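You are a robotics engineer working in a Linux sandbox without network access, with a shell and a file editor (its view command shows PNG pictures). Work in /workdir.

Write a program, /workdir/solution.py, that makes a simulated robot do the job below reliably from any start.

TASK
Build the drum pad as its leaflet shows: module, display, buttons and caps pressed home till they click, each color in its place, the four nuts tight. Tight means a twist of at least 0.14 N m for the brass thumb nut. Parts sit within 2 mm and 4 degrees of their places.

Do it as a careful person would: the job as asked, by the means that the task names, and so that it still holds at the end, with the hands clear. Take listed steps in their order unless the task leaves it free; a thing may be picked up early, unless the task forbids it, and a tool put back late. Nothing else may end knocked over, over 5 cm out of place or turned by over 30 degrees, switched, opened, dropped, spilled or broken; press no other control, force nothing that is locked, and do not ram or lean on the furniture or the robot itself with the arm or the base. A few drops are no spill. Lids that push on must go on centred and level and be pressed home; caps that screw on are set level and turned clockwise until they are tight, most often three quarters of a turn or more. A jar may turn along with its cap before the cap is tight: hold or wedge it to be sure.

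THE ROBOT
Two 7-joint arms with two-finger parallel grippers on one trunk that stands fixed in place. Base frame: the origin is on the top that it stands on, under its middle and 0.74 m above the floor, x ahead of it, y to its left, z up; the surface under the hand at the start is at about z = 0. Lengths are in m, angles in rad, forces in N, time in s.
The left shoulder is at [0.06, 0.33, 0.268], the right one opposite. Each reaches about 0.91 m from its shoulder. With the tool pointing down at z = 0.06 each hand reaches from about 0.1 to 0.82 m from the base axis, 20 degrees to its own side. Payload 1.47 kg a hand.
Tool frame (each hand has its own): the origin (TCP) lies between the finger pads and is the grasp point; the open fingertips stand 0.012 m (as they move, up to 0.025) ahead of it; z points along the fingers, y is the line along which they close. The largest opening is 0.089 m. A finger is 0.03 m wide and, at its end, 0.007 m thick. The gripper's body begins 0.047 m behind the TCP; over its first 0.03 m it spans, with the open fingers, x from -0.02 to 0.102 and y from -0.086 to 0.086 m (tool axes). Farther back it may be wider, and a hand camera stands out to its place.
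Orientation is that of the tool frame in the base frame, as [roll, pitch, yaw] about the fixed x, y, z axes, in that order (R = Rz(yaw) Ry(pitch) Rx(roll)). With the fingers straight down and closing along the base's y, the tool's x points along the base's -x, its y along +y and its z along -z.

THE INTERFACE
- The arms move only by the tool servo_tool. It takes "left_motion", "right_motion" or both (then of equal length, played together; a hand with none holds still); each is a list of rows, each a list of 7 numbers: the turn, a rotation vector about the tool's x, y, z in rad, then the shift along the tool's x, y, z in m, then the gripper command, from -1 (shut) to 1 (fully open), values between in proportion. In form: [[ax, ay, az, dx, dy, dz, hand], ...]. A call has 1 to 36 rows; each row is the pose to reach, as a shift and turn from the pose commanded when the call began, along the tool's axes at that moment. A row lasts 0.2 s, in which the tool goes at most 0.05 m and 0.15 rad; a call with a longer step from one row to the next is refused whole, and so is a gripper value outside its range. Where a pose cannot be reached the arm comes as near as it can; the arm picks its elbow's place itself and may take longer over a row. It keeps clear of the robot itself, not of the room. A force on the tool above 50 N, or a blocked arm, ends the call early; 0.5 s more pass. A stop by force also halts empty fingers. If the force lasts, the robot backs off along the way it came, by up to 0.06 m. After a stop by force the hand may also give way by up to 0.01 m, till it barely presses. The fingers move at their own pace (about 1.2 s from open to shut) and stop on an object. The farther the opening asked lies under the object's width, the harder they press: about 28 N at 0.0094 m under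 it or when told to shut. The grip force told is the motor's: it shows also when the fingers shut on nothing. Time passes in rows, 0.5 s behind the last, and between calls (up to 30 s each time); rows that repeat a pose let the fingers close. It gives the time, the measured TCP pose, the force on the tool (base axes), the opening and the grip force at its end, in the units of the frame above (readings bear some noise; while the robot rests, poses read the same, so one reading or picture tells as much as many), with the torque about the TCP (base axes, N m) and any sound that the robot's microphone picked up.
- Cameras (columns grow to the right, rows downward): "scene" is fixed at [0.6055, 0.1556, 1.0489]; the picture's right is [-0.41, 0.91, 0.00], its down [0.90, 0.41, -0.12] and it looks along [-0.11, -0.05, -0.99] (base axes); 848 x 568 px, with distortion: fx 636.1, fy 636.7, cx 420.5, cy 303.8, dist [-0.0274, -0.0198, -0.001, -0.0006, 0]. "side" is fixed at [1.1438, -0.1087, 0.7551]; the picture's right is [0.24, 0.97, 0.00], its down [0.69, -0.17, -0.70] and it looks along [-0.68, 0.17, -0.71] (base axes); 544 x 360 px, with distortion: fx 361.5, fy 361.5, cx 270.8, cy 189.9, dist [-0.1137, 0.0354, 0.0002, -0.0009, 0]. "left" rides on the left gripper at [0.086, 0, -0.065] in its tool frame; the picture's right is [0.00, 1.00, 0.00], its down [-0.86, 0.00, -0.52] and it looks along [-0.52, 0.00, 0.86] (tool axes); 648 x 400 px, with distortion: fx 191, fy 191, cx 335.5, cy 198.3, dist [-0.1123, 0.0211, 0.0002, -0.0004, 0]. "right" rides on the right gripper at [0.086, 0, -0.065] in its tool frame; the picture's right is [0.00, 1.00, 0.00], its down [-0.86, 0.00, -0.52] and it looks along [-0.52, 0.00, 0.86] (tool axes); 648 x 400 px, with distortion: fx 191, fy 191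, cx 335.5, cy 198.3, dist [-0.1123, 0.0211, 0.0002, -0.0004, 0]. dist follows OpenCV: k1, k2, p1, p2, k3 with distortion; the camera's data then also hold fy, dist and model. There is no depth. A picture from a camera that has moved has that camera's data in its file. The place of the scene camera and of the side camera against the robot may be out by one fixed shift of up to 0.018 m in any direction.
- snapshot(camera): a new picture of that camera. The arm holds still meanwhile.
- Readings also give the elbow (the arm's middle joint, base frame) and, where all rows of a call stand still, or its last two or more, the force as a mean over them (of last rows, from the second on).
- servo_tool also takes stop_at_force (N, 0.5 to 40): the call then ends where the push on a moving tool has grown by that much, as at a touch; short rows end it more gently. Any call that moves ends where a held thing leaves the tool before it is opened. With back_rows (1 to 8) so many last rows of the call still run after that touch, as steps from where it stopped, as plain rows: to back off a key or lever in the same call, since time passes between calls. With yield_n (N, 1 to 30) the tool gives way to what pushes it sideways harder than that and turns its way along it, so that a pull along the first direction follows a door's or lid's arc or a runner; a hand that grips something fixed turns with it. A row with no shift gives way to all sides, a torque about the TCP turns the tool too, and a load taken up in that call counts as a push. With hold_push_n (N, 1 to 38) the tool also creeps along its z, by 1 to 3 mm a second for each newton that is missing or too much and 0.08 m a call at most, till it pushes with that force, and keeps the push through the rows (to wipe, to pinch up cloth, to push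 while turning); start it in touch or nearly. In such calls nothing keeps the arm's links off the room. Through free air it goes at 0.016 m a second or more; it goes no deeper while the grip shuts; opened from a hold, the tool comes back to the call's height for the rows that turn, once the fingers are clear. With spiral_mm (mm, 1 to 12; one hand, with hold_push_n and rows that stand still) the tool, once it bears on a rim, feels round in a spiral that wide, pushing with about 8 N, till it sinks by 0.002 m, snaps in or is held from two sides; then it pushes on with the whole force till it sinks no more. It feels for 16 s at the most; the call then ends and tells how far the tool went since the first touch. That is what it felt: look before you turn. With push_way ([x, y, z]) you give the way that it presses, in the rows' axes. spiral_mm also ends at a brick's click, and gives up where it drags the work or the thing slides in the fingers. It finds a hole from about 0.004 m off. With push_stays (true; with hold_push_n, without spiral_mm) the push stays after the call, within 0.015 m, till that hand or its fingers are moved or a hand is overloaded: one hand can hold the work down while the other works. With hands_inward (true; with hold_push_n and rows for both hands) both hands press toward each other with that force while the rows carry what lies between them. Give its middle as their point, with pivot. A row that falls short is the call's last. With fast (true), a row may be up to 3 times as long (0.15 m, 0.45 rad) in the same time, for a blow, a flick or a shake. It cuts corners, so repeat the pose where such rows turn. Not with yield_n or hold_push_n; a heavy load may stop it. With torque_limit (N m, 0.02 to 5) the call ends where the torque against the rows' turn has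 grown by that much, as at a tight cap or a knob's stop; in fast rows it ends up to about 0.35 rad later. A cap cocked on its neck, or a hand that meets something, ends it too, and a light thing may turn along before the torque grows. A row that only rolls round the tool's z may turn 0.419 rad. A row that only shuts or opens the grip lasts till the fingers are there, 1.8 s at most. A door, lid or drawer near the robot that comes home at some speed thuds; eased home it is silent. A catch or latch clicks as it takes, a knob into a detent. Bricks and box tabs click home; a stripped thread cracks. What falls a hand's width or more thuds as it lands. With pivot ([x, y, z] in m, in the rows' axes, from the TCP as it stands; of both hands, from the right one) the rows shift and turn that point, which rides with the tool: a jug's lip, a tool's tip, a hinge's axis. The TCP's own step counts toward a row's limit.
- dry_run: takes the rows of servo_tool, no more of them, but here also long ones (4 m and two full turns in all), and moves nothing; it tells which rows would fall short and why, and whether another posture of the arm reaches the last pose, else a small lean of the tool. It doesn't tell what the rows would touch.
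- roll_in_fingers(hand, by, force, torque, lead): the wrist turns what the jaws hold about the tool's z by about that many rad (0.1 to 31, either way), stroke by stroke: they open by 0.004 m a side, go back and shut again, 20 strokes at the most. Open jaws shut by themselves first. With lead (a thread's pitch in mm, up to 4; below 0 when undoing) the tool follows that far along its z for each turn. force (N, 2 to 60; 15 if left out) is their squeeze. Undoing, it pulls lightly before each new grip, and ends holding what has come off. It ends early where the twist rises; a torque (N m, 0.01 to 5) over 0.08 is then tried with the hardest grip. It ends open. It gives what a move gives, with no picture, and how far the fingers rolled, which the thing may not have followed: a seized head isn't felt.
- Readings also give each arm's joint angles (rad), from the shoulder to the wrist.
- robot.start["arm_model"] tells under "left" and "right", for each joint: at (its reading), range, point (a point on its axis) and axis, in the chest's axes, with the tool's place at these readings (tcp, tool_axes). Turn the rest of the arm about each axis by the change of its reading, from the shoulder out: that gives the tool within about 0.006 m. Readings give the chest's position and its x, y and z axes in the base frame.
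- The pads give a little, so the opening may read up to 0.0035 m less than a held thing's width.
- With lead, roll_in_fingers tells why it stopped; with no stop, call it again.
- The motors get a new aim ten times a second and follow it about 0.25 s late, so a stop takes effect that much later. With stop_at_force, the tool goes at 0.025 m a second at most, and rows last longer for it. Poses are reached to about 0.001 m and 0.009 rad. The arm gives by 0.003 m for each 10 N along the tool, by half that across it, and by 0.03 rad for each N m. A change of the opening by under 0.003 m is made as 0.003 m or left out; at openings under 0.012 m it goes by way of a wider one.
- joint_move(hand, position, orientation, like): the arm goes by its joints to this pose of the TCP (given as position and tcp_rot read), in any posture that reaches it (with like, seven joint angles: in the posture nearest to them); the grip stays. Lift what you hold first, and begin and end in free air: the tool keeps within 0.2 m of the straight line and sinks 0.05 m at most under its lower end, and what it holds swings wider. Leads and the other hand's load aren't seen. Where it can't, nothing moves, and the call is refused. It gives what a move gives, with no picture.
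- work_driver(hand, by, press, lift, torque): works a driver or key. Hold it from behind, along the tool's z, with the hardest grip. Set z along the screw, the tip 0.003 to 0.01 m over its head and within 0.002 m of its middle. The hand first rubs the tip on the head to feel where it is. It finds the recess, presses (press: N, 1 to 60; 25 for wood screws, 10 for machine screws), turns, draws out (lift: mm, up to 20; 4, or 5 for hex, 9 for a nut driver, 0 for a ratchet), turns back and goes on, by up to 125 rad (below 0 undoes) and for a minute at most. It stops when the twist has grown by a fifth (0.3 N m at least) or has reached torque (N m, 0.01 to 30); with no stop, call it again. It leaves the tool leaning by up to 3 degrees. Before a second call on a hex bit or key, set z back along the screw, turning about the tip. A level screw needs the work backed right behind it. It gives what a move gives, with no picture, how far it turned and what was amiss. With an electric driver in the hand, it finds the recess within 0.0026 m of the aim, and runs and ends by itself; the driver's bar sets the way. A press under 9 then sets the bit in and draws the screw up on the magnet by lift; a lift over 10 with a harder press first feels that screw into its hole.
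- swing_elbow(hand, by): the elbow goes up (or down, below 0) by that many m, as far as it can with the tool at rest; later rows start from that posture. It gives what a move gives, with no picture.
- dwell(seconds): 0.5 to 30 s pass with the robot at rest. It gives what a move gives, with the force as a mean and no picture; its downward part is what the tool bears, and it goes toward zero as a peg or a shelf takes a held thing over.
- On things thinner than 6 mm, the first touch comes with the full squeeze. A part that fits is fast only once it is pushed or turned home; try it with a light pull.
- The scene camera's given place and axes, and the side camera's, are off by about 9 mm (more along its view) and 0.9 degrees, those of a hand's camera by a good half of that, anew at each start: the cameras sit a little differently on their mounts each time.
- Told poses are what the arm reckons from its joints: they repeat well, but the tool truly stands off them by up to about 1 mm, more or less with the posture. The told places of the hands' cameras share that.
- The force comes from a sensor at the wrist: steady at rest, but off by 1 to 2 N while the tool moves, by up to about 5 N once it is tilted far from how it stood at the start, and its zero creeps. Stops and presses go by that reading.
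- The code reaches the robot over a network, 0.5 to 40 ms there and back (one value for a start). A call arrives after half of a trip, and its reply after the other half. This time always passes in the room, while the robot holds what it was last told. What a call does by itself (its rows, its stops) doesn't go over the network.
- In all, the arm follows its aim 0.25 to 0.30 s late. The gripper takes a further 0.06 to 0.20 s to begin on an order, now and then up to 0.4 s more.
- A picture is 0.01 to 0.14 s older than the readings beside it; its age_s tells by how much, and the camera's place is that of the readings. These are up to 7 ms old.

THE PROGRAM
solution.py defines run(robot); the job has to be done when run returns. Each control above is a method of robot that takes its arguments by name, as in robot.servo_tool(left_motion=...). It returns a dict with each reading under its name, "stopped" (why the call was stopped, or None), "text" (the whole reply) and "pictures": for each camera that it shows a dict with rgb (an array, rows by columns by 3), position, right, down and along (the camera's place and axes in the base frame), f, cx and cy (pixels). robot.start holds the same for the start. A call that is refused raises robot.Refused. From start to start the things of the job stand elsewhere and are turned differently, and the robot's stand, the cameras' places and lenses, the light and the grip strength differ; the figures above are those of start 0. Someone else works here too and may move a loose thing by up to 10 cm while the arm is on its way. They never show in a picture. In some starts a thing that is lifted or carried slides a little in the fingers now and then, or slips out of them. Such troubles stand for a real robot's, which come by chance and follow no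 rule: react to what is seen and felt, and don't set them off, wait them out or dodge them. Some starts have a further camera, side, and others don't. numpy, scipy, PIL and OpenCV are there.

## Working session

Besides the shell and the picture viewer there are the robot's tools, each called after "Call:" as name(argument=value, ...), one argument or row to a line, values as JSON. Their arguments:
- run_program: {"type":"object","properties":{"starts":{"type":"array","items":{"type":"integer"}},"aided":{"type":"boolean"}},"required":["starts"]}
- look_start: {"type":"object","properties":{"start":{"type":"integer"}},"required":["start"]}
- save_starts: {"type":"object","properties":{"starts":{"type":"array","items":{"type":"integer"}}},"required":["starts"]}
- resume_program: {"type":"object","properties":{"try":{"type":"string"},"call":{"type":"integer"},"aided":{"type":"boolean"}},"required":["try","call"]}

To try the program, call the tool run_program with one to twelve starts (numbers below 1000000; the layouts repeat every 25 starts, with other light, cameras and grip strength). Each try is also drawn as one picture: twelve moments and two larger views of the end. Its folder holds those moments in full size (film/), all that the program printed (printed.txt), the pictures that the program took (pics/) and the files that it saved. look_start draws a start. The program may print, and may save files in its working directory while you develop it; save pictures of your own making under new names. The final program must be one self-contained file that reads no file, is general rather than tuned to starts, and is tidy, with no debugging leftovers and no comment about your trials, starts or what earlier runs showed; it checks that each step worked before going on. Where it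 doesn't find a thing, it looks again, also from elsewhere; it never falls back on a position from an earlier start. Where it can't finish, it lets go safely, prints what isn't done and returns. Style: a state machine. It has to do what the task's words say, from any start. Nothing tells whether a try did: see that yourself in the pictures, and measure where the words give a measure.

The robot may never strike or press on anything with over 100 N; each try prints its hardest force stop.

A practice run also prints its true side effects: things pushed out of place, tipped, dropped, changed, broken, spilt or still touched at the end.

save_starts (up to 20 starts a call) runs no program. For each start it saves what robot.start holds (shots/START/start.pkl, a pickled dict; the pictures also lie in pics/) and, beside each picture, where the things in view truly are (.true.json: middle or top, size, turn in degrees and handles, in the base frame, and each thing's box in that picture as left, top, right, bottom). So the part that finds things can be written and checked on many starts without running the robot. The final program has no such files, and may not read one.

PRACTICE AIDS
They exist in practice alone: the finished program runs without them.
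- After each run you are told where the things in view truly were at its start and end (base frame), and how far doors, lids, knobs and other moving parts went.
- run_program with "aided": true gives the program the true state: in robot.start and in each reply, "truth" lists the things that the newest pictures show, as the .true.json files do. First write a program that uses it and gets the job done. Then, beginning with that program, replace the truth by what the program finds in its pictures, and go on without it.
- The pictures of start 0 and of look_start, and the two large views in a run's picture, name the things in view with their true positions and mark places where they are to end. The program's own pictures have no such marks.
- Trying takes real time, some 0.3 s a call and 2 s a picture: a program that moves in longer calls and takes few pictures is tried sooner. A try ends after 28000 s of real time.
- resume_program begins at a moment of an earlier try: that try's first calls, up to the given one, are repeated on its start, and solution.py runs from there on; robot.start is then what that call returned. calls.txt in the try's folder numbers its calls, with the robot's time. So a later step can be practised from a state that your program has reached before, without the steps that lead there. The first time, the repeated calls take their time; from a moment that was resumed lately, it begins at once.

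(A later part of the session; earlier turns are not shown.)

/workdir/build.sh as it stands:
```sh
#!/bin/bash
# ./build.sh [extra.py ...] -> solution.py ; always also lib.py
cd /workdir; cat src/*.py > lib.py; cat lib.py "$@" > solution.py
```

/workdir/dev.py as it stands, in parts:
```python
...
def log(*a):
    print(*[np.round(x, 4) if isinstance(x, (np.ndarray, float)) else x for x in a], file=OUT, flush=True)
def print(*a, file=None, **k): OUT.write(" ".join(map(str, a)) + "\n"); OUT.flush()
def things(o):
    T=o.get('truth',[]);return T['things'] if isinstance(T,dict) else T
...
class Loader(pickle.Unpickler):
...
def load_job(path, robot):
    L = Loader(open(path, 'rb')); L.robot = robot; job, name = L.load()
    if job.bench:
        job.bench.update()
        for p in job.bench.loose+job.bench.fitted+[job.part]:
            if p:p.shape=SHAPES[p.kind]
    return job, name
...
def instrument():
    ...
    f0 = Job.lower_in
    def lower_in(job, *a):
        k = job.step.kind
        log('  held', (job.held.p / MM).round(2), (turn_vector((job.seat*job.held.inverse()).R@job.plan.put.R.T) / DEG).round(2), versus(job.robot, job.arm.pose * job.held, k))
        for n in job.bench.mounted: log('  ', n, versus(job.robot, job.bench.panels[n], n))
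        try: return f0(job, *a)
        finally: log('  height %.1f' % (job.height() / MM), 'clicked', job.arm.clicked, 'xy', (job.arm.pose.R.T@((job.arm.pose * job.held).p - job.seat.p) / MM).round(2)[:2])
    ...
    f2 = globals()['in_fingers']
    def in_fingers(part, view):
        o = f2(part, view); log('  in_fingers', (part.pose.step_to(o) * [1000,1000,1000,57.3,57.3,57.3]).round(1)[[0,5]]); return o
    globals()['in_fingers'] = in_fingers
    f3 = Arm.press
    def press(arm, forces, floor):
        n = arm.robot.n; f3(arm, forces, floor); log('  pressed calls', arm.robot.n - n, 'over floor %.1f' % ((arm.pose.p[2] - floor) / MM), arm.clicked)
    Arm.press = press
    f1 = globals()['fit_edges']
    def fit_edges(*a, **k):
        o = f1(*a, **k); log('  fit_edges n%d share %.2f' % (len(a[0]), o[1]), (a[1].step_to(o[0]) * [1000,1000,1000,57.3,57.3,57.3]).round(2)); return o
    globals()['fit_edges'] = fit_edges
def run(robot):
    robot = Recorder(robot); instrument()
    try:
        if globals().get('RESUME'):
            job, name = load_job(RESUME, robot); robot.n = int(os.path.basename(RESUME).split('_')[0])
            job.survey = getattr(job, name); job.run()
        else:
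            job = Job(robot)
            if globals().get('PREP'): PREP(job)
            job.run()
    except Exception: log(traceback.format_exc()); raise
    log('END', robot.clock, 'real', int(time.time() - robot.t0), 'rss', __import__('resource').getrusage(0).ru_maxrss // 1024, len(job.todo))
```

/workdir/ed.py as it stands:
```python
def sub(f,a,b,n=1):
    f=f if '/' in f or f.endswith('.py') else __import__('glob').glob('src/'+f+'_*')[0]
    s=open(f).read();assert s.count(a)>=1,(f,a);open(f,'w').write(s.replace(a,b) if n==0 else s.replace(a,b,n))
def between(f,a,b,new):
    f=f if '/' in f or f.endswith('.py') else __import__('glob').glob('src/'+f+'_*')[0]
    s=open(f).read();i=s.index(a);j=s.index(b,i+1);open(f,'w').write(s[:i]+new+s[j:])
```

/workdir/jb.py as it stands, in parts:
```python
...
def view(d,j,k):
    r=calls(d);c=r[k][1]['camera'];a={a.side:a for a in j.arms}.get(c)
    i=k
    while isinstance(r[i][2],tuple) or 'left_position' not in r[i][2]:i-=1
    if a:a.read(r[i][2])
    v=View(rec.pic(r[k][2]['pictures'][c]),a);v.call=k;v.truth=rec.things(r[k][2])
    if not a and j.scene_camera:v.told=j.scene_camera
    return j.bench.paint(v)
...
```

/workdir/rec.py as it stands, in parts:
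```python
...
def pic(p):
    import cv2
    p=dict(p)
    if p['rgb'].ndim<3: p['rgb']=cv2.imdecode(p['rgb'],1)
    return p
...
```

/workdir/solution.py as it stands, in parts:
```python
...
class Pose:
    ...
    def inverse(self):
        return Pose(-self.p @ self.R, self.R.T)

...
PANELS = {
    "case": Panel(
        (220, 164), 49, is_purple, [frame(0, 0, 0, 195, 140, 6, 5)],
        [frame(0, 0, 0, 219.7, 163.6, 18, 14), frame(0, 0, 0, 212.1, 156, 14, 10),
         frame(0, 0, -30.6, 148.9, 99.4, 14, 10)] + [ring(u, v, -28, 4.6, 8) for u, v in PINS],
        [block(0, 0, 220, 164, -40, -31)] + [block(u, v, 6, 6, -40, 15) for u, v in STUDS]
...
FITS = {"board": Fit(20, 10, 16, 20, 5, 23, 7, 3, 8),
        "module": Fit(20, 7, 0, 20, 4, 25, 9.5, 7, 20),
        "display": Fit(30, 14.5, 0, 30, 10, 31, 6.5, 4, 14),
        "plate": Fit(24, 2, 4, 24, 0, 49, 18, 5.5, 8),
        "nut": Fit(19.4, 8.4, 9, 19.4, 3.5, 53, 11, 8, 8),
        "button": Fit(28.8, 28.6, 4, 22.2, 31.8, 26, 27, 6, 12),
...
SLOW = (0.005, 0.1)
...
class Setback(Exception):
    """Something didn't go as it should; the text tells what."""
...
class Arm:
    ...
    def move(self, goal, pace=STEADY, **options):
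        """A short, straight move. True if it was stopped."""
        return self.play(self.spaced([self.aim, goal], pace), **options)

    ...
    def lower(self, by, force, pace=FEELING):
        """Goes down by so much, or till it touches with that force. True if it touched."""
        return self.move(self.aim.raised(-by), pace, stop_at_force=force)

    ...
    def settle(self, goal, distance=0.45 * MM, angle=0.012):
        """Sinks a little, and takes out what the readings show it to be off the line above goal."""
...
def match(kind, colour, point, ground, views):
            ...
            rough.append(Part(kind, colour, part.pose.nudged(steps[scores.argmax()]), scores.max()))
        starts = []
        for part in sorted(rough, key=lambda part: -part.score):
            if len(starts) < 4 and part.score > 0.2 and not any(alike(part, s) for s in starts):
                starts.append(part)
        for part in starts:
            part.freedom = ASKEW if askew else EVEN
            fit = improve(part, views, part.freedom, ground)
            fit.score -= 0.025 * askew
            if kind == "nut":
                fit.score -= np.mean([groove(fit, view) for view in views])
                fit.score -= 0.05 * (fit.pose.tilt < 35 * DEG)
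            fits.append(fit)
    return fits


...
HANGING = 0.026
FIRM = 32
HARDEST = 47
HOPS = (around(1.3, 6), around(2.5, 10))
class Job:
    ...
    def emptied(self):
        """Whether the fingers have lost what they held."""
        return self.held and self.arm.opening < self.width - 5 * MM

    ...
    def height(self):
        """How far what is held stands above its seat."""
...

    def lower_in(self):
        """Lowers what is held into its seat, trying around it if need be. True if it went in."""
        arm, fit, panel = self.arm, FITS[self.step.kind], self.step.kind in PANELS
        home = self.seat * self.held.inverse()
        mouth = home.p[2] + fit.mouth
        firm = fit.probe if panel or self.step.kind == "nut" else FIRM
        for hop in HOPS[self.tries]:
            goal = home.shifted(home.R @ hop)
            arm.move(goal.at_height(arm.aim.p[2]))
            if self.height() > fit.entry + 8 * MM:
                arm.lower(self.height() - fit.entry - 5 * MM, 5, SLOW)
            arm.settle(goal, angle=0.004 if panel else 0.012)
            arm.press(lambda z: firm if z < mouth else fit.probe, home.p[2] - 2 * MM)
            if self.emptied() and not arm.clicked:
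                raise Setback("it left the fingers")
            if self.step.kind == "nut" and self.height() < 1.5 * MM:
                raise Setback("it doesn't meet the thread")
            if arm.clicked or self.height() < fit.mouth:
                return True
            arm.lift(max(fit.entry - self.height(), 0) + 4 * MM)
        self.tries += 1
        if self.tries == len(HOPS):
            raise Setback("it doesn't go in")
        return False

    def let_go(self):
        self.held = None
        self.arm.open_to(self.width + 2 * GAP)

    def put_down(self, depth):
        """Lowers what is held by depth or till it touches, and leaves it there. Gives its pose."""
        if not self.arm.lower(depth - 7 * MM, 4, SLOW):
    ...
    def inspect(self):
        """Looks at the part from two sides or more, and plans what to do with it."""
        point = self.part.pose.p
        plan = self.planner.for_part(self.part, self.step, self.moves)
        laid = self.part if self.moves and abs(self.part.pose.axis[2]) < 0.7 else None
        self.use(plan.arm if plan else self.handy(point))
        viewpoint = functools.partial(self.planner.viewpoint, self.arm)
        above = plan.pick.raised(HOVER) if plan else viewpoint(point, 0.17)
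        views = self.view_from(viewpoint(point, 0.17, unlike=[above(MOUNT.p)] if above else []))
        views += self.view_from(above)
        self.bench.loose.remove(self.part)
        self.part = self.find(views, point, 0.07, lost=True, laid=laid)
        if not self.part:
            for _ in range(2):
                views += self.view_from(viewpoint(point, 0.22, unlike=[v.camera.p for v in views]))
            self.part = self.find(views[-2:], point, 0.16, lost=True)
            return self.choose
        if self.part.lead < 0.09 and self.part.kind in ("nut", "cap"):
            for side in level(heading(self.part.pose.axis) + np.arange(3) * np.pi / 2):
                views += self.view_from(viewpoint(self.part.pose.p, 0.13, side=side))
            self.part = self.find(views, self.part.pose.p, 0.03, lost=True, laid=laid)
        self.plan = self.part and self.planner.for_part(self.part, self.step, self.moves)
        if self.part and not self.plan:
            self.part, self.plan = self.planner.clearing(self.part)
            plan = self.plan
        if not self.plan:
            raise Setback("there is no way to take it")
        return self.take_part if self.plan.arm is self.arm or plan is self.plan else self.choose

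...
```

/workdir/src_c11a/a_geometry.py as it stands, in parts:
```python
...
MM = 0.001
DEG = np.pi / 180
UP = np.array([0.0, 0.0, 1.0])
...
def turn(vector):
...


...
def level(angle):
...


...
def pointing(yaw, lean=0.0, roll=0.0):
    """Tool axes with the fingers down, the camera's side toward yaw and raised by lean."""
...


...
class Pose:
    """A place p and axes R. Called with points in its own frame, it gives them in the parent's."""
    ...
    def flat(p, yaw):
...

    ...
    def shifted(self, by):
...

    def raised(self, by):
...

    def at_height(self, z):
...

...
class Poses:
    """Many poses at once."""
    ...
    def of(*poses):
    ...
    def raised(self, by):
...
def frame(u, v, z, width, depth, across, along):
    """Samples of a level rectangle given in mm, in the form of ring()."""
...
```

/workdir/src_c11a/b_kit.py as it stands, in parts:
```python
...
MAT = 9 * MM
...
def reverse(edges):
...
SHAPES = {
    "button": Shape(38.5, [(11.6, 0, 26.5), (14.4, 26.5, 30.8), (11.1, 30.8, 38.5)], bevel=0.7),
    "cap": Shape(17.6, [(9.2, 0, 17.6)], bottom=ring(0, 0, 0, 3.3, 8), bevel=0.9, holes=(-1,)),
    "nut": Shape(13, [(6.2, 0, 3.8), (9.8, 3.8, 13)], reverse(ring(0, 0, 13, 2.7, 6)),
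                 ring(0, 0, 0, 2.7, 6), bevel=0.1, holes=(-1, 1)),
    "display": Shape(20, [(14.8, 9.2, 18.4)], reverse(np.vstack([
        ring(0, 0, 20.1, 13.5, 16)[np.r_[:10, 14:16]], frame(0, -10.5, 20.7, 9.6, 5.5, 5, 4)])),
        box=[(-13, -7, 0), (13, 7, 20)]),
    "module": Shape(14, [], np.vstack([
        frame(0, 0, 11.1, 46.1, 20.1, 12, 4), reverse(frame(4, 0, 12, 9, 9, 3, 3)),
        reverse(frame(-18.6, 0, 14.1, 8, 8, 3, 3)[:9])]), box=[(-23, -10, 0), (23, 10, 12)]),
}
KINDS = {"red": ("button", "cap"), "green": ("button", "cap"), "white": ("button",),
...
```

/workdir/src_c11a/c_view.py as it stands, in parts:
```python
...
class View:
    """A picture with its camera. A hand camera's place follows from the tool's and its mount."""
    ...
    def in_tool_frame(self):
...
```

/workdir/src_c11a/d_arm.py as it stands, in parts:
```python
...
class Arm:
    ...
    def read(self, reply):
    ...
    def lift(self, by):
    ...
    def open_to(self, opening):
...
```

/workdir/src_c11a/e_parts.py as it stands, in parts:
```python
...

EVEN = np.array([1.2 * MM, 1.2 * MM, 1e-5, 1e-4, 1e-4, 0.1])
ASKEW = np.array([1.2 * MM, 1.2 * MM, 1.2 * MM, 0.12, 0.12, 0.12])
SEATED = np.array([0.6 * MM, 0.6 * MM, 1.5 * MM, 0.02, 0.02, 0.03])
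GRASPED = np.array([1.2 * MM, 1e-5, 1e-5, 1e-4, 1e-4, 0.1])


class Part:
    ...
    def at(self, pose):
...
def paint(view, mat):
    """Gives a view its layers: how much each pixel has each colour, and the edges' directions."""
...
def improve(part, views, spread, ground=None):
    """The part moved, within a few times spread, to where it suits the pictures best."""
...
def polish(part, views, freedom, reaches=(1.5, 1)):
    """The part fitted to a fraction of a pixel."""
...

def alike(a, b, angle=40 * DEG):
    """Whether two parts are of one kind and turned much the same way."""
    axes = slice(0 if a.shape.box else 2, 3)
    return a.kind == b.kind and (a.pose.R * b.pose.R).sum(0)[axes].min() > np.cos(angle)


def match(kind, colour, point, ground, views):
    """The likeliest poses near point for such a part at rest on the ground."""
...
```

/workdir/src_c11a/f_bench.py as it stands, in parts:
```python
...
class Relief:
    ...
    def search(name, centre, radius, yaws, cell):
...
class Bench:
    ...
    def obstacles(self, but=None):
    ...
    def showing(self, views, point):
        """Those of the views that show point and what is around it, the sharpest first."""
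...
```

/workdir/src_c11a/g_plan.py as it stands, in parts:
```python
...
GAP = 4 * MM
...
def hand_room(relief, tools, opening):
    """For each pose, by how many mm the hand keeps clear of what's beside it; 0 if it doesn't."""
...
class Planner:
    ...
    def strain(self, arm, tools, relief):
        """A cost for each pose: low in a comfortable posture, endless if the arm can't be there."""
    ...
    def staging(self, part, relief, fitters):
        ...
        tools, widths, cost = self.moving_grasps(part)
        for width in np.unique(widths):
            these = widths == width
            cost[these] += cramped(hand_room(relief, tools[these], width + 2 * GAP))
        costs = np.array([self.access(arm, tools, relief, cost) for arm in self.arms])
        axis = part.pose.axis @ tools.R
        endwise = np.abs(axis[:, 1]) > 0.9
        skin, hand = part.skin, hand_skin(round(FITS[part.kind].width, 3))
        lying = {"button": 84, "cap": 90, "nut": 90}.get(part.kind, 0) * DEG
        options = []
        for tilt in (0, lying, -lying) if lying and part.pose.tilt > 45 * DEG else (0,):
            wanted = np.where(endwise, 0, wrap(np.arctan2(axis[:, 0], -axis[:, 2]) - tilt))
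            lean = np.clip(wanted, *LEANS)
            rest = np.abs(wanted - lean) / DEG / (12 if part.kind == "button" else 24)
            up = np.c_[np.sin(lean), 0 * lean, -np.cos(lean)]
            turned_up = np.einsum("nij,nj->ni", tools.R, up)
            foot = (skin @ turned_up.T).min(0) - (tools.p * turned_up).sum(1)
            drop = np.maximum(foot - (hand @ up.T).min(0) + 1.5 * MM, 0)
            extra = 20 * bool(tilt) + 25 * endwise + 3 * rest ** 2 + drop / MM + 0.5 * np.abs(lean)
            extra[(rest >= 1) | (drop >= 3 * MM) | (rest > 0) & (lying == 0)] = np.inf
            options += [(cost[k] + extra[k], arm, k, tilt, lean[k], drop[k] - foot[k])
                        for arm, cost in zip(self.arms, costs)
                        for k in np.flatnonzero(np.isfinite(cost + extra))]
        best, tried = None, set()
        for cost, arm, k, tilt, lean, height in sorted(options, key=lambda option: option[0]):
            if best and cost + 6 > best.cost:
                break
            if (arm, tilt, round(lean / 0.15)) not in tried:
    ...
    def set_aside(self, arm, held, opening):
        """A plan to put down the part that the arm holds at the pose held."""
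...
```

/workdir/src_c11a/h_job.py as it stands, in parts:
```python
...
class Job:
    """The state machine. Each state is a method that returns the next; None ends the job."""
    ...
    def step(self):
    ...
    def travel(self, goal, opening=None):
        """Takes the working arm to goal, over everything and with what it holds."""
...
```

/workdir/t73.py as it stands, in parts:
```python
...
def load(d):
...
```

```bash
cd /workdir && PYTHONPATH=. python3 - <<'E'
from ed import *
sub('b','''        box=[(-13, -7, 0), (13, 7, 20)]),''','''        frame(0, 0, 0, 26, 14, 6, 3), [(-13, -7, 0), (13, 7, 20)]),''')
sub('b','''        reverse(frame(-18.6, 0, 14.1, 8, 8, 3, 3)[:9])]), box=[(-23, -10, 0), (23, 10, 12)]),''',
'''        reverse(frame(-18.6, 0, 14.1, 8, 8, 3, 3)[:9])]),
        reverse(frame(0, 0, 9.2, 46.1, 20.1, 12, 4)), [(-23, -10, 0), (23, 10, 12)]),''')
between('e','def in_fingers','def alike','''def in_fingers(part, view):
    """The pose of a held part in the tool's frame, as the hand's view shows it.

    The pads square the module's flat sides, so its turn is known better than it can be seen.
    """
    views = [view.in_tool_frame()]
    freedom = GRASPED * [1, 1, 1, 1, 1, 0.001 if part.kind == "module" else 1]
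    fit = improve(part, views, freedom)
    if part.shape.holes:
        upturned = improve(part.at(part.pose * Pose(R=turn([np.pi, 0, 0]))), views, freedom)
        fit = upturned if upturned.score > fit.score - 0.05 else fit
    reaches = (6, 4, 2.5, 1.5, 1) if part.shape.box else (4, 2.5, 1.5, 1)
    pose = polish(fit, views, 2 * freedom, reaches).pose
    return pose.shifted([SEEN_SHORT.get(part.kind, 0), 0, 0])


def attitudes(kind, askew):
    """The ways in which a part can rest on even ground, or askew against a step."""
    yaws = np.arange(0, 360, 15) * DEG
    if SHAPES[kind].box:
        leans = ([turn(level(a) * 25 * DEG) for a in yaws[::4]] if askew
                 else [turn([tilt * DEG, 0, 0]) for tilt in (0, 180, *ON_ITS_SIDE[kind])])
        return [turn(UP * a) @ lean for lean in leans for a in yaws]
    lying = (84, 65, 108) if kind == "button" else (90, 55, 125)
    tipped = ([(25, yaws[::3]), (155, yaws[::3]), (lying[1], yaws), (lying[2], yaws)] if askew
              else [(0, [0]), (180, [0]), (lying[0], yaws)])
    return [turn(UP * a) @ turn([0, tilt * DEG, 0]) for tilt, headings in tipped for a in headings]


''')
sub('e','''1e-4, 1e-4, 0.1])


class Part''','''1e-4, 1e-4, 0.1])
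SEEN_SHORT = {"button": 0.65 * MM, "nut": 0.3 * MM, "display": 0.3 * MM}
ON_ITS_SIDE = {"display": (90, -90, 49, -49), "module": (72, -72)}


class Part''')
sub('g','''{"button": 84, "cap": 90, "nut": 90}.get(part.kind, 0) * DEG''','''{"button": 84, "module": 72}.get(part.kind, 90) * DEG''')
sub('g','''extra[(rest >= 1) | (drop >= 3 * MM) | (rest > 0) & (lying == 0)] = np.inf''','''extra[(rest >= 1) | (drop >= 3 * MM) | (rest > 0) & bool(part.shape.box)] = np.inf''')
sub('g','''if lying and part.pose.tilt > 45 * DEG''','''if part.pose.tilt > 45 * DEG''')
E
cat > e4.py <<'E'
def PREP(job):
    rng=np.random.default_rng(int(abs(job.robot.start['left_position'][0]*1e4+job.robot.start['pictures']['scene']['f']*100)))
    job.todo=[job.todo[0],job.todo[2],job.todo[1]];left={'display':DROPS,'module':DROPS};f=Job.fit_part
    def fit_part(job):
        k=job.step.kind;arm=job.arm
        if not left[k]:return f(job)
        left[k]-=1;job.setbacks=job.states=job.moves=0
        held=job.part.at(job.held);plan=job.planner.set_aside(arm,held,job.width+2*GAP);p=(plan.put*job.held).p;rel=job.bench.obstacles()
        for _ in range(200):
            R=pointing(rng.uniform(-3,3),rng.uniform(20,70)*DEG,rng.uniform(-60,60)*DEG)
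            goal=Pose(p-R@job.held.p,R).raised(rng.uniform(.03,.06));T=Poses.of(goal)
            if hand_room(rel,T.raised(-.01),.05)[0]>=8 and job.planner.strain(arm,T,rel)[0]<3:break
        else:goal=plan.put.raised(.05)
        job.travel(goal);job.held=None;arm.open_to(0.06);arm.lift(.05)
        job.part=job.part.at(Pose.flat(p,0).at_height(MAT+.01));job.bench.loose.append(job.part)
        o=job.robot.snapshot(camera=arm.side)
        log('DROP',k,[(t['centre'],t['tilt'],t['yaw']) for t in things(o) if k in t['name']]);return job.choose
    Job.fit_part=fit_part
    g=Job.finish
    def finish(job):
        g(job)
        if len(job.todo)>1:
            log('SKIPPED',job.todo.pop(0));job.setbacks=job.states=job.moves=0;job.part=None;return job.choose
    Job.finish=finish
DROPS=2
STOP=lambda job,name: job.robot.clock>900 
E
./build.sh dev.py e4.py; cat > t90.py <<'E'
exec(open('t76.py').read().split("\nif __name__")[0])
import os,re,glob
def inspections(d,kinds):
    r=None
    for blk in open(d+'/out.txt').read().split('STATE ')[1:]:
        w=blk.split('\n')[0].split()
        kind=next((k for k in kinds if k in w),None)
        if w[2]!='inspect' or not kind:continue
        calls=[int(x) for x in re.findall(r'#(\d+) look',blk)]
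        if len(calls)<2:continue
        r=r or rec.load(d);n=int(w[0][1:])
        pics=[(k,r[k][1]['camera'],r[k][2],next(r[j][2] for j in range(k,0,-1) if not isinstance(r[j][2],tuple) and 'left_position' in r[j][2])) for k in calls]
        yield dict(d=d,n=n,kind=kind,pics=pics,start={k:v for k,v in r[0][2].items() if k!='pictures'})
def case(o,upto=9):
    class Rb: start=o['start']
    job,_=load_job(o['d']+'/st/%d_inspect.pkl'%o['n'],Rb);arms={a.side:a for a in job.arms};V=[]
    for k,c,rep,rd in o['pics'][:upto]:
        for a in job.arms:a.read(rd)
        v=View(rec.pic(rep['pictures'][c]),arms[c]);v.truth=things(rep);V.append(job.bench.paint(v))
    T=[t for v in V for t in v.truth if o['kind'] in t['name']]
    return job,V,(T[0] if T else None)
if __name__=='__main__':
    out=[o for d in sorted(glob.glob('runs/0*_start*')) if d[5:8] in sys.argv[2:] for o in inspections(d,('display','module'))]
    pickle.dump(out,open(sys.argv[1],'wb'));print(len(out))
E
cat > t91.py <<'E'
exec(open('t90.py').read().split("\nif __name__")[0])
D=pickle.load(open(sys.argv[1],'rb'));bad=0;M={'display':[],'module':[]}
for o in D[int(sys.argv[2])::2]:
    job,V,t=case(o,int(sys.argv[3]) if len(sys.argv)>3 else 2)
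    if not t:continue
    p=np.array(t['centre']);k=o['kind'];fits=match(k,'slate' if k=='display' else 'blue',p+[.002,-.001,0],job.bench.ground,job.bench.showing(V,p))
    fits.sort(key=lambda f:-f.score)
    if not fits:print('none',o['d'],o['n']);continue
    good=[f.score for f in fits if abs(f.pose.tilt/DEG-t['tilt'])<30];wrong=[f.score for f in fits if abs(f.pose.tilt/DEG-t['tilt'])>=30]
    m=max(good,default=0)-max(wrong,default=0);M[k].append(round(m,2))
    if m<0.1 or t['tilt']>40:print(o['d'][5:],o['n'],k,'true',t['tilt'],[(round(f.score,2),int(f.pose.tilt/DEG)) for f in fits[:4]],'off %.1f'%(np.linalg.norm(fits[0].pose.p-p)/MM))
for k in M:print(k,sorted(M[k]))
E
export OMP_NUM_THREADS=1; python3 t90.py box.pkl 021 028 030; (python3 t91.py box.pkl 0 > o1.txt & python3 t91.py box.pkl 1 > o2.txt; wait); cat o1.txt o2.txt
```

```text
89
021_start70 56 module true 0 [(0.84, 0), (0.82, 179), (0.82, 179), (0.77, 12)] off 0.5
021_start71 90 display true 0 [(0.41, 0), (0.34, 0), (0.33, 179), (0.33, 179)] off 0.2
021_start74 53 module true 0 [(0.84, 0), (0.84, 179), (0.84, 179), (0.58, 0)] off 0.6
none runs/021_start81 302
021_start84 59 module true 0 [(0.86, 0), (0.8, 179), (0.8, 179), (0.8, 11)] off 0.3
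021_start92 60 module true 0 [(0.85, 0), (0.81, 179), (0.81, 179), (0.79, 9)] off 0.8
028_start112 104 display true 0 [(0.59, 0), (0.54, 0), (0.52, 179), (0.52, 179)] off 1.4
028_start117 64 module true 0 [(0.86, 0), (0.81, 179), (0.81, 179), (0.78, 11)] off 1.0
030_start217 167 display true 90 [(0.29, 35), (0.27, 34), (0.26, 37), (0.24, 23)] off 4.1
030_start217 187 display true 90 [(0.65, 89), (0.59, 89), (0.46, 90), (0.32, 21)] off 0.7
030_start217 214 display true 90 [(0.39, 89), (0.38, 90), (0.24, 23), (0.23, 37)] off 1.5
030_start217 241 display true 180 [(0.63, 179), (0.63, 179), (0.53, 179), (0.53, 179)] off 0.8
030_start217 474 display true 180 [(0.64, 179), (0.64, 179), (0.57, 179), (0.57, 179)] off 0.9
030_start217 538 display true 180 [(0.64, 179), (0.64, 179), (0.5, 179), (0.5, 179)] off 0.8
030_start221 148 display true 0 [(0.5, 0), (0.43, 0), (0.41, 179), (0.41, 179)] off 2.6
display [-0.15, 0.07, 0.08, 0.09, 0.11, 0.11, 0.11, 0.15, 0.33, 0.33, 0.39, 0.42, 0.5, 0.51, 0.53, 0.55, 0.56, 0.62, 0.63, 0.63, 0.64, 0.64, 0.66]
module [0.01, 0.03, 0.04, 0.05, 0.06, 0.1, 0.15, 0.15, 0.15, 0.17, 0.19, 0.2, 0.22, 0.24, 0.24, 0.25, 0.25, 0.28, 0.29, 0.3, 0.31]
021_start71 66 module true 0 [(0.83, 0), (0.81, 179), (0.81, 179), (0.76, 11)] off 1.1
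021_start73 88 display true 0 [(0.42, 0), (0.4, 9), (0.37, 179), (0.37, 179)] off 1.5
028_start111 81 display true 0 [(0.51, 0), (0.48, 5), (0.47, 9), (0.46, 0)] off 0.8
028_start112 77 module true 0 [(0.79, 0), (0.69, 179), (0.35, 72), (0.33, 71)] off 0.9
028_start113 99 display true 0 [(0.56, 0), (0.51, 0), (0.49, 179), (0.49, 179)] off 1.5
none runs/030_start200 175
030_start217 56 module true 0 [(0.88, 0), (0.81, 9), (0.81, 179), (0.81, 179)] off 0.5
030_start217 177 display true 90 [(0.5, 89), (0.48, 89), (0.26, 32), (0.21, 24)] off 0.6
030_start217 204 display true 90 [(0.39, 89), (0.38, 90), (0.29, 31), (0.28, 49)] off 1.3
030_start217 226 display true 90 [(0.3, 37), (0.27, 11), (0.26, 89), (0.25, 15)] off 5.4
030_start217 465 display true 180 [(0.67, 179), (0.67, 179), (0.55, 179), (0.55, 179)] off 0.5
030_start217 517 display true 180 [(0.65, 179), (0.65, 179), (0.52, 179), (0.52, 179)] off 0.4
030_start217 542 display true 180 [(0.67, 179), (0.67, 179), (0.54, 179), (0.54, 179)] off 0.3
display [-0.03, 0.05, 0.07, 0.08, 0.1, 0.24, 0.46, 0.47, 0.48, 0.49, 0.5, 0.5, 0.51, 0.52, 0.53, 0.54, 0.55, 0.55, 0.55, 0.55, 0.56, 0.56, 0.59, 0.61, 0.62, 0.65, 0.65, 0.67, 0.67]
module [0.01, 0.07, 0.09, 0.12, 0.17, 0.18, 0.18, 0.19, 0.21, 0.23, 0.24, 0.26, 0.27, 0.28]
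```

```bash
cd /workdir && python3 - <<'E'
import re,glob,numpy as np,collections
D=collections.defaultdict(list)
for f in sorted(glob.glob('/workdir/runs/0[123][0189]_start*/out.txt')):
    if int(f.split('runs/')[1][:3])<18:continue
    k=None;L=open(f).read().splitlines()
    for i,l in enumerate(L):
        if l.startswith('STATE'):k=next((k for k in('display','module','button','nut','cap','plate','board') if k in l),None) if 'fit_p' in l else None
        m=re.search(r' F \[(.*?)\]',l)
        if m:F=float(m[1].split(',')[2])
        if l.startswith('  held'):F0=F
        if k and l.startswith('  pressed') and ' F [' in L[i+1]:
            d=float(re.search(r' F \[(.*?)\]',L[i+1])[1].split(',')[2])-F0;D[k].append(d)
            if d<-0.6 and k not in('plate','board'):print(f[14:-8],k,L[i+1].split()[0],round(d,1),l.split()[-2])
for k,v in D.items():v=np.array(v,float);print(k,len(v),np.percentile(v,[0,5,50,95,100]).round(1))
E
```

```text
018_start51 button #596 -0.6 26.7
018_start51 button #690 -0.8 9.8
019_start62 button #942 -0.6 27.6
019_start68 display #115 -0.6 9.0
019_start68 display #125 -0.6 9.0
019_start68 display #137 -0.6 9.2
019_start68 display #149 -0.7 9.0
019_start68 display #173 -0.7 8.9
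019_start68 button #1018 -0.7 27.3
030_start127 module #153 -0.6 9.1
030_start127 button #988 -0.6 27.5
030_start200 module #86 -1.1 9.2
030_start200 module #97 -1.1 12.2
030_start200 module #107 -1.9 10.8
030_start200 module #123 -2.4 9.7
030_start200 module #139 -1.0 10.4
030_start200 module #153 -0.9 10.2
030_start200 module #167 -1.2 10.2
030_start202 module #85 -1.3 9.4
030_start204 nut #301 -0.7 12.5
030_start214 button #850 -0.6 27.3
display 184 [-0.7 -0.4  0.   0.4  0.6]
nut 84 [-0.7 -0.4 -0.1  0.4  0.6]
button 212 [-0.8 -0.5 -0.1  0.3  0.5]
module 34 [-2.4 -1.5 -0.   0.3  0.3]
cap 3 [-0.2 -0.2 -0.1  0.2  0.2]
plate 8 [-0.7 -0.6 -0.2 -0.1 -0.1]
board 11 [-0.5 -0.4 -0.1  0.1  0.1]
```

```bash
cd /workdir && PYTHONPATH=. python3 - <<'E'
from ed import *
between('h','    def lower_in','    def let_go','''    def lower_in(self):
        """Lowers what is held into its seat, trying around it if need be. True if it went in."""
        arm, fit, panel = self.arm, FITS[self.step.kind], self.step.kind in PANELS
        home, unloaded = self.seat * self.held.inverse(), arm.force[2]
        mouth = home.p[2] + fit.mouth
        firm = fit.probe if panel or self.step.kind == "nut" else FIRM
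        for hop in HOPS[self.tries]:
            goal = home.shifted(home.R @ hop)
            arm.move(goal.at_height(arm.aim.p[2]))
            if self.height() > fit.entry + 8 * MM:
                arm.lower(self.height() - fit.entry - 5 * MM, 5, SLOW)
            arm.settle(goal, angle=0.004 if panel else 0.012)
            arm.press(lambda z: firm if z < mouth else fit.probe, home.p[2] - 2 * MM)
            if self.emptied() and not arm.clicked:
                raise Setback("it left the fingers")
            if self.step.kind == "nut" and self.height() < 1.5 * MM:
                raise Setback("it doesn't meet the thread")
            if self.height() < -1.5 * MM and not (panel or arm.clicked):
                raise Setback("it has given way in the fingers")
            if arm.clicked or self.height() < fit.mouth:
                return True
            arm.lift(max(fit.entry - self.height(), 0) + 4 * MM)
            if not panel and self.part.shape.box and unloaded - arm.force[2] > CLINGING:
                arm.lower(self.height(), 4)
                return True
        self.tries += 1
        if self.tries == len(HOPS):
            raise Setback("it doesn't go in")
        return False

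''')
sub('h','''        """Lowers what is held into its seat, trying around it if need be. True if it went in."""
''','''        """Lowers what is held into its seat, trying around it if need be. True if it went in.

        A socket that brings the board up with it has found its header too.
        """
''')
sub('h','FIRM = 32\n','CLINGING = 0.85\nFIRM = 32\n')
sub('e','''            fit.score -= 0.025 * askew
''','''            fit.score -= 0.025 * askew + 0.08 * bool(shape.box and fit.pose.tilt > 45 * DEG)
''')
sub('h','''self.part.kind in ("nut", "cap"):''','''(self.part.shape.holes or self.part.pose.tilt > 45 * DEG
                                      and self.part.shape.box):''')
E
./build.sh dev.py e4.py; python3 -c "import ast;ast.parse(open('solution.py').read())"
```

```text
(no output)
```

Call:
run_program(
  starts=[50,51,53,54,56,59,63,67],
  aided=true,
)

```text
start 50: the program ran to its end; ended at 611 s after 340 calls; force stops 0; side effects: none; picture: runs/031_start50/film.png
truly, at the start (base frame, m): encoder board middle [0.193, 0.158, 0.045], turned 135.0 degrees; face plate middle [0.619, -0.244, 0.025], turned 135.0 degrees; controller module middle [0.569, 0.014, 0.016], turned -129.0 degrees; round display middle [0.578, -0.081, 0.019], turned -94.0 degrees; brass thumb nut middle [0.575, 0.09, 0.016], turned 166.0 degrees; brass thumb nut middle [0.673, -0.135, 0.016], turned 174.0 degrees; brass thumb nut middle [0.722, -0.038, 0.009], turned 141.0 degrees; brass thumb nut middle [0.351, 0.115, 0.016], turned 29.0 degrees; arcade button middle [0.294, 0.271, 0.023], turned 53.0 degrees; arcade button middle [0.34, 0.346, 0.018], turned 27.0 degrees; arcade button middle [0.223, 0.315, 0.028], turned 135.0 degrees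; arcade button middle [0.376, 0.277, 0.023], turned 177.0 degrees; arcade button middle [0.269, 0.361, 0.028], turned 135.0 degrees; arcade button middle [0.415, 0.186, 0.023], turned -24.0 degrees; arcade button middle [0.336, 0.17, 0.023], turned -62.0 degrees; arcade button middle [0.478, 0.154, 0.023], turned -94.0 degrees
truly, at the end (base frame, m): encoder board middle [0.421, -0.018, 0.045], turned 135.0 degrees; face plate middle [0.619, -0.244, 0.025], turned 135.0 degrees; controller module middle [0.445, -0.069, 0.032], turned 135.0 degrees; round display middle [0.312, 0.098, 0.019], turned 121.0 degrees; brass thumb nut middle [0.575, 0.09, 0.016], turned 166.0 degrees; brass thumb nut middle [0.673, -0.135, 0.016], turned 174.0 degrees; brass thumb nut middle [0.722, -0.038, 0.009], turned 141.0 degrees; brass thumb nut middle [0.351, 0.116, 0.016], turned 28.0 degrees; arcade button middle [0.292, 0.273, 0.022], turned 113.0 degrees; arcade button middle [0.34, 0.345, 0.018], turned 16.0 degrees; arcade button middle [0.223, 0.315, 0.028], turned 135.0 degrees; arcade button middle [0.376, 0.274, 0.023], turned -118.0 degrees; arcade button middle [0.269, 0.361, 0.028], turned 135.0 degrees; arcade button middle [0.414, 0.183, 0.023], turned -89.0 degrees; arcade button middle [0.364, 0.182, 0.023], turned 19.0 degrees; arcade button middle [0.475, 0.154, 0.023], turned -159.0 degrees

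start 51: the program ran to its end; ended at 667 s after 346 calls; force stops 0; side effects: none; picture: runs/031_start51/film.png
truly, at the start (base frame, m): encoder board middle [0.448, 0.275, 0.045], turned 90.0 degrees; face plate middle [0.465, -0.31, 0.025], turned 90.0 degrees; controller module middle [0.592, -0.224, 0.016], turned 166.0 degrees; round display middle [0.653, 0.244, 0.019], turned 85.0 degrees; brass thumb nut middle [0.564, -0.149, 0.016], turned -66.0 degrees; brass thumb nut middle [0.597, -0.03, 0.016], turned -107.0 degrees; brass thumb nut middle [0.616, 0.046, 0.016], turned -165.0 degrees; brass thumb nut middle [0.607, -0.087, 0.016], turned -76.0 degrees; arcade button middle [0.685, 0.043, 0.018], turned 24.0 degrees; arcade button middle [0.645, 0.305, 0.028], turned 90.0 degrees; arcade button middle [0.58, 0.365, 0.028], turned 90.0 degrees; arcade button middle [0.573, 0.23, 0.022], turned -174.0 degrees; arcade button middle [0.635, 0.359, 0.023], turned 132.0 degrees; arcade button middle [0.58, 0.305, 0.028], turned 90.0 degrees; arcade button middle [0.69, -0.014, 0.017], turned 18.0 degrees; arcade button middle [0.502, 0.157, 0.023], turned 88.0 degrees
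truly, at the end (base frame, m): encoder board middle [0.486, -0.01, 0.045], turned 90.0 degrees; face plate middle [0.465, -0.31, 0.025], turned 90.0 degrees; controller module middle [0.467, -0.064, 0.033], turned 90.0 degrees; round display middle [0.538, 0.168, 0.024], turned 11.0 degrees; brass thumb nut middle [0.564, -0.149, 0.016], turned -66.0 degrees; brass thumb nut middle [0.597, -0.03, 0.016], turned -107.0 degrees; brass thumb nut middle [0.616, 0.046, 0.016], turned -165.0 degrees; brass thumb nut middle [0.607, -0.087, 0.016], turned -76.0 degrees; arcade button middle [0.686, 0.041, 0.018], turned 5.0 degrees; arcade button middle [0.645, 0.305, 0.028], turned 90.0 degrees; arcade button middle [0.58, 0.365, 0.028], turned 90.0 degrees; arcade button middle [0.568, 0.233, 0.023], turned 169.0 degrees; arcade button middle [0.635, 0.359, 0.023], turned 132.0 degrees; arcade button middle [0.58, 0.305, 0.028], turned 90.0 degrees; arcade button middle [0.689, -0.015, 0.017], turned 8.0 degrees; arcade button middle [0.501, 0.16, 0.022], turned 90.0 degrees

start 53: the program ran to its end; ended at 371 s after 207 calls; force stops 0; side effects: none; picture: runs/031_start53/film.png
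truly, at the start (base frame, m): encoder board middle [0.448, 0.225, 0.045], turned 90.0 degrees; face plate middle [0.465, -0.36, 0.025], turned 90.0 degrees; controller module middle [0.672, -0.261, 0.016], turned -107.0 degrees; round display middle [0.589, -0.249, 0.019], turned -13.0 degrees; brass thumb nut middle [0.594, -0.025, 0.016], turned -1.0 degrees; brass thumb nut middle [0.649, 0.128, 0.016], turned 170.0 degrees; brass thumb nut middle [0.59, -0.327, 0.016], turned -117.0 degrees; brass thumb nut middle [0.671, 0.037, 0.016], turned -74.0 degrees; arcade button middle [0.589, 0.159, 0.022], turned -115.0 degrees; arcade button middle [0.649, 0.27, 0.022], turned 67.0 degrees; arcade button middle [0.58, 0.315, 0.028], turned 90.0 degrees; arcade button middle [0.558, 0.108, 0.023], turned -16.0 degrees; arcade button middle [0.645, 0.315, 0.028], turned 90.0 degrees; arcade button middle [0.58, 0.255, 0.028], turned 90.0 degrees; arcade button middle [0.489, 0.083, 0.023], turned 109.0 degrees; arcade button middle [0.599, 0.043, 0.023], turned 160.0 degrees
truly, at the end (base frame, m): encoder board middle [0.485, -0.06, 0.045], turned 90.0 degrees; face plate middle [0.465, -0.36, 0.025], turned 90.0 degrees; controller module middle [0.466, -0.114, 0.033], turned 90.0 degrees; round display middle [0.433, -0.06, 0.041], turned 90.0 degrees; brass thumb nut middle [0.594, -0.025, 0.016], turned -1.0 degrees; brass thumb nut middle [0.649, 0.128, 0.016], turned 170.0 degrees; brass thumb nut middle [0.59, -0.327, 0.016], turned -117.0 degrees; brass thumb nut middle [0.671, 0.037, 0.016], turned -74.0 degrees; arcade button middle [0.589, 0.159, 0.022], turned -115.0 degrees; arcade button middle [0.649, 0.27, 0.022], turned 67.0 degrees; arcade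 button middle [0.58, 0.315, 0.028], turned 90.0 degrees; arcade button middle [0.558, 0.108, 0.023], turned -16.0 degrees; arcade button middle [0.645, 0.315, 0.028], turned 90.0 degrees; arcade button middle [0.58, 0.255, 0.028], turned 90.0 degrees; arcade button middle [0.489, 0.083, 0.023], turned 109.0 degrees; arcade button middle [0.599, 0.043, 0.023], turned 160.0 degrees

start 54: the program ran to its end; ended at 923 s after 520 calls; force stops 0; side effects: none; picture: runs/031_start54/film.png
truly, at the start (base frame, m): encoder board middle [0.448, 0.175, 0.045], turned 90.0 degrees; face plate middle [0.465, -0.41, 0.025], turned 90.0 degrees; controller module middle [0.63, -0.24, 0.016], turned 90.0 degrees; round display middle [0.608, -0.034, 0.019], turned -113.0 degrees; brass thumb nut middle [0.687, -0.311, 0.009], turned -86.0 degrees; brass thumb nut middle [0.574, -0.313, 0.016], turned -100.0 degrees; brass thumb nut middle [0.604, -0.141, 0.016], turned 74.0 degrees; brass thumb nut middle [0.588, -0.253, 0.016], turned -168.0 degrees; arcade button middle [0.553, 0.077, 0.023], turned 59.0 degrees; arcade button middle [0.667, 0.152, 0.022], turned 41.0 degrees; arcade button middle [0.555, 0.273, 0.023], turned 22.0 degrees; arcade button middle [0.634, 0.064, 0.023], turned -72.0 degrees; arcade button middle [0.645, 0.265, 0.028], turned 90.0 degrees; arcade button middle [0.547, 0.179, 0.023], turned 145.0 degrees; arcade button middle [0.67, -0.033, 0.022], turned 50.0 degrees; arcade button middle [0.611, 0.117, 0.023], turned -81.0 degrees
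truly, at the end (base frame, m): encoder board middle [0.486, -0.11, 0.045], turned 90.0 degrees; face plate middle [0.465, -0.41, 0.025], turned 90.0 degrees; controller module middle [0.555, 0.022, 0.015], turned 178.0 degrees; round display middle [0.515, 0.081, 0.019], turned -26.0 degrees; brass thumb nut middle [0.687, -0.311, 0.009], turned -86.0 degrees; brass thumb nut middle [0.574, -0.313, 0.016], turned -100.0 degrees; brass thumb nut middle [0.604, -0.141, 0.016], turned 74.0 degrees; brass thumb nut middle [0.588, -0.253, 0.016], turned -168.0 degrees; arcade button middle [0.554, 0.078, 0.023], turned 59.0 degrees; arcade button middle [0.667, 0.152, 0.022], turned 41.0 degrees; arcade button middle [0.555, 0.273, 0.023], turned 22.0 degrees; arcade button middle [0.634, 0.064, 0.023], turned -72.0 degrees; arcade button middle [0.645, 0.265, 0.028], turned 90.0 degrees; arcade button middle [0.547, 0.179, 0.023], turned 145.0 degrees; arcade button middle [0.671, -0.033, 0.022], turned 50.0 degrees; arcade button middle [0.611, 0.117, 0.023], turned -81.0 degrees

start 56: the program ran to its end; ended at 913 s after 480 calls; force stops 0; side effects: none; picture: runs/031_start56/film.png
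truly, at the start (base frame, m): encoder board middle [0.448, 0.175, 0.045], turned 90.0 degrees; face plate middle [0.465, -0.41, 0.025], turned 90.0 degrees; controller module middle [0.633, 0.036, 0.016], turned -33.0 degrees; round display middle [0.548, -0.264, 0.019], turned -26.0 degrees; brass thumb nut middle [0.618, -0.25, 0.016], turned -4.0 degrees; brass thumb nut middle [0.626, -0.091, 0.016], turned -23.0 degrees; brass thumb nut middle [0.491, 0.035, 0.016], turned -94.0 degrees; brass thumb nut middle [0.591, -0.174, 0.016], turned 10.0 degrees; arcade button middle [0.542, 0.038, 0.023], turned -84.0 degrees; arcade button middle [0.63, 0.202, 0.023], turned -77.0 degrees; arcade button middle [0.58, 0.265, 0.028], turned 90.0 degrees; arcade button middle [0.652, 0.098, 0.023], turned -7.0 degrees; arcade button middle [0.645, 0.265, 0.028], turned 90.0 degrees; arcade button middle [0.606, -0.023, 0.023], turned 111.0 degrees; arcade button middle [0.567, 0.164, 0.023], turned 82.0 degrees; arcade button middle [0.645, 0.145, 0.028], turned 90.0 degrees
truly, at the end (base frame, m): encoder board middle [0.485, -0.11, 0.045], turned 90.0 degrees; face plate middle [0.465, -0.41, 0.025], turned 90.0 degrees; controller module middle [0.552, 0.069, 0.019], turned 39.0 degrees; round display middle [0.66, -0.265, 0.019], turned -165.0 degrees; brass thumb nut middle [0.618, -0.25, 0.016], turned -4.0 degrees; brass thumb nut middle [0.626, -0.091, 0.016], turned -23.0 degrees; brass thumb nut middle [0.491, 0.035, 0.016], turned -94.0 degrees; brass thumb nut middle [0.591, -0.174, 0.016], turned 10.0 degrees; arcade button middle [0.585, 0.027, 0.023], turned 98.0 degrees; arcade button middle [0.633, 0.203, 0.022], turned -16.0 degrees; arcade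 button middle [0.58, 0.265, 0.028], turned 90.0 degrees; arcade button middle [0.652, 0.094, 0.023], turned -72.0 degrees; arcade button middle [0.645, 0.265, 0.028], turned 90.0 degrees; arcade button middle [0.603, -0.024, 0.023], turned 176.0 degrees; arcade button middle [0.564, 0.165, 0.023], turned 148.0 degrees; arcade button middle [0.645, 0.145, 0.028], turned 90.0 degrees

start 59: the program ran to its end; ended at 935 s after 514 calls; force stops 0; side effects: none; picture: runs/031_start59/film.png
truly, at the start (base frame, m): encoder board middle [0.193, 0.158, 0.045], turned 135.0 degrees; face plate middle [0.619, -0.244, 0.025], turned 135.0 degrees; controller module middle [0.664, -0.019, 0.016], turned -138.0 degrees; round display middle [0.435, 0.196, 0.019], turned -59.0 degrees; brass thumb nut middle [0.657, -0.107, 0.016], turned 8.0 degrees; brass thumb nut middle [0.721, -0.073, 0.016], turned 46.0 degrees; brass thumb nut middle [0.517, 0.113, 0.016], turned 135.0 degrees; brass thumb nut middle [0.322, 0.089, 0.016], turned -149.0 degrees; arcade button middle [0.307, 0.23, 0.028], turned 135.0 degrees; arcade button middle [0.337, 0.371, 0.013], turned 60.0 degrees; arcade button middle [0.223, 0.315, 0.028], turned 135.0 degrees; arcade button middle [0.346, 0.12, 0.023], turned -76.0 degrees; arcade button middle [0.288, 0.366, 0.022], turned -23.0 degrees; arcade button middle [0.378, 0.253, 0.023], turned -18.0 degrees; arcade button middle [0.339, 0.183, 0.023], turned -41.0 degrees; arcade button middle [0.387, 0.157, 0.023], turned -10.0 degrees
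truly, at the end (base frame, m): encoder board middle [0.421, -0.018, 0.045], turned 135.0 degrees; face plate middle [0.619, -0.244, 0.025], turned 135.0 degrees; controller module middle [0.517, 0.078, 0.015], turned -115.0 degrees; round display middle [0.336, 0.145, 0.024], turned -116.0 degrees; brass thumb nut middle [0.657, -0.106, 0.016], turned 8.0 degrees; brass thumb nut middle [0.721, -0.073, 0.016], turned 46.0 degrees; brass thumb nut middle [0.517, 0.113, 0.016], turned 135.0 degrees; brass thumb nut middle [0.322, 0.089, 0.016], turned -149.0 degrees; arcade button middle [0.308, 0.23, 0.028], turned 135.0 degrees; arcade button middle [0.337, 0.371, 0.013], turned 60.0 degrees; arcade button middle [0.223, 0.315, 0.028], turned 135.0 degrees; arcade button middle [0.358, 0.101, 0.022], turned -62.0 degrees; arcade button middle [0.288, 0.366, 0.022], turned -23.0 degrees; arcade button middle [0.378, 0.253, 0.023], turned -18.0 degrees; arcade button middle [0.345, 0.183, 0.022], turned -16.0 degrees; arcade button middle [0.387, 0.157, 0.023], turned -10.0 degrees

start 63: the program ran to its end; ended at 565 s after 312 calls; force stops 0; side effects: none; picture: runs/031_start63/film.png
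truly, at the start (base frame, m): encoder board middle [0.448, 0.075, 0.045], turned 90.0 degrees; face plate middle [0.465, -0.51, 0.025], turned 90.0 degrees; controller module middle [0.597, -0.295, 0.016], turned 89.0 degrees; round display middle [0.601, -0.095, 0.019], turned -43.0 degrees; brass thumb nut middle [0.554, -0.361, 0.016], turned -81.0 degrees; brass thumb nut middle [0.496, -0.374, 0.016], turned 96.0 degrees; brass thumb nut middle [0.606, -0.233, 0.016], turned 14.0 degrees; brass thumb nut middle [0.659, -0.345, 0.016], turned -79.0 degrees; arcade button middle [0.462, -0.063, 0.022], turned -153.0 degrees; arcade button middle [0.662, -0.19, 0.022], turned 152.0 degrees; arcade button middle [0.58, 0.165, 0.028], turned 90.0 degrees; arcade button middle [0.645, -0.015, 0.028], turned 90.0 degrees; arcade button middle [0.627, 0.18, 0.023], turned 91.0 degrees; arcade button middle [0.58, 0.105, 0.028], turned 90.0 degrees; arcade button middle [0.563, 0.019, 0.023], turned -127.0 degrees; arcade button middle [0.651, -0.074, 0.023], turned -153.0 degrees
truly, at the end (base frame, m): encoder board middle [0.486, -0.21, 0.045], turned 90.0 degrees; face plate middle [0.465, -0.51, 0.025], turned 90.0 degrees; controller module middle [0.467, -0.264, 0.033], turned 90.0 degrees; round display middle [0.574, -0.064, 0.019], turned -147.0 degrees; brass thumb nut middle [0.554, -0.361, 0.016], turned -81.0 degrees; brass thumb nut middle [0.496, -0.374, 0.016], turned 96.0 degrees; brass thumb nut middle [0.606, -0.233, 0.016], turned 14.0 degrees; brass thumb nut middle [0.659, -0.345, 0.016], turned -79.0 degrees; arcade button middle [0.415, -0.079, 0.022], turned 42.0 degrees; arcade button middle [0.662, -0.19, 0.022], turned 152.0 degrees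; arcade button middle [0.58, 0.165, 0.028], turned 90.0 degrees; arcade button middle [0.645, -0.015, 0.028], turned 90.0 degrees; arcade button middle [0.627, 0.18, 0.023], turned 91.0 degrees; arcade button middle [0.58, 0.105, 0.028], turned 90.0 degrees; arcade button middle [0.654, 0.073, 0.023], turned 3.0 degrees; arcade button middle [0.651, -0.074, 0.023], turned -153.0 degrees

start 67: the program ran to its end; ended at 841 s after 457 calls; force stops 0; side effects: none; picture: runs/031_start67/film.png
truly, at the start (base frame, m): encoder board middle [0.448, 0.175, 0.045], turned 90.0 degrees; face plate middle [0.465, -0.41, 0.025], turned 90.0 degrees; controller module middle [0.658, -0.211, 0.016], turned 175.0 degrees; round display middle [0.584, 0.037, 0.019], turned -145.0 degrees; brass thumb nut middle [0.537, 0.038, 0.016], turned -26.0 degrees; brass thumb nut middle [0.705, -0.383, 0.007], turned 20.0 degrees; brass thumb nut middle [0.631, -0.301, 0.016], turned -39.0 degrees; brass thumb nut middle [0.567, 0.084, 0.016], turned 155.0 degrees; arcade button middle [0.557, 0.148, 0.023], turned -17.0 degrees; arcade button middle [0.643, 0.015, 0.022], turned 59.0 degrees; arcade button middle [0.565, 0.264, 0.023], turned -34.0 degrees; arcade button middle [0.698, -0.157, 0.013], turned -29.0 degrees; arcade button middle [0.651, 0.221, 0.023], turned -97.0 degrees; arcade button middle [0.626, -0.042, 0.023], turned 43.0 degrees; arcade button middle [0.469, 0.048, 0.023], turned -85.0 degrees; arcade button middle [0.669, 0.08, 0.021], turned -96.0 degrees
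truly, at the end (base frame, m): encoder board middle [0.485, -0.111, 0.045], turned 90.0 degrees; face plate middle [0.465, -0.41, 0.025], turned 90.0 degrees; controller module middle [0.466, -0.165, 0.033], turned 90.0 degrees; round display middle [0.45, 0.093, 0.019], turned -93.0 degrees; brass thumb nut middle [0.537, 0.038, 0.016], turned -26.0 degrees; brass thumb nut middle [0.705, -0.383, 0.007], turned 20.0 degrees; brass thumb nut middle [0.631, -0.301, 0.016], turned -39.0 degrees; brass thumb nut middle [0.559, 0.09, 0.016], turned 150.0 degrees; arcade button middle [0.557, 0.148, 0.023], turned -17.0 degrees; arcade button middle [0.643, 0.015, 0.022], turned 59.0 degrees; arcade button middle [0.565, 0.264, 0.023], turned -34.0 degrees; arcade button middle [0.698, -0.157, 0.013], turned -29.0 degrees; arcade button middle [0.651, 0.221, 0.023], turned -97.0 degrees; arcade button middle [0.626, -0.042, 0.023], turned 43.0 degrees; arcade button middle [0.469, 0.049, 0.023], turned -86.0 degrees; arcade button middle [0.669, 0.08, 0.021], turned -96.0 degrees
```

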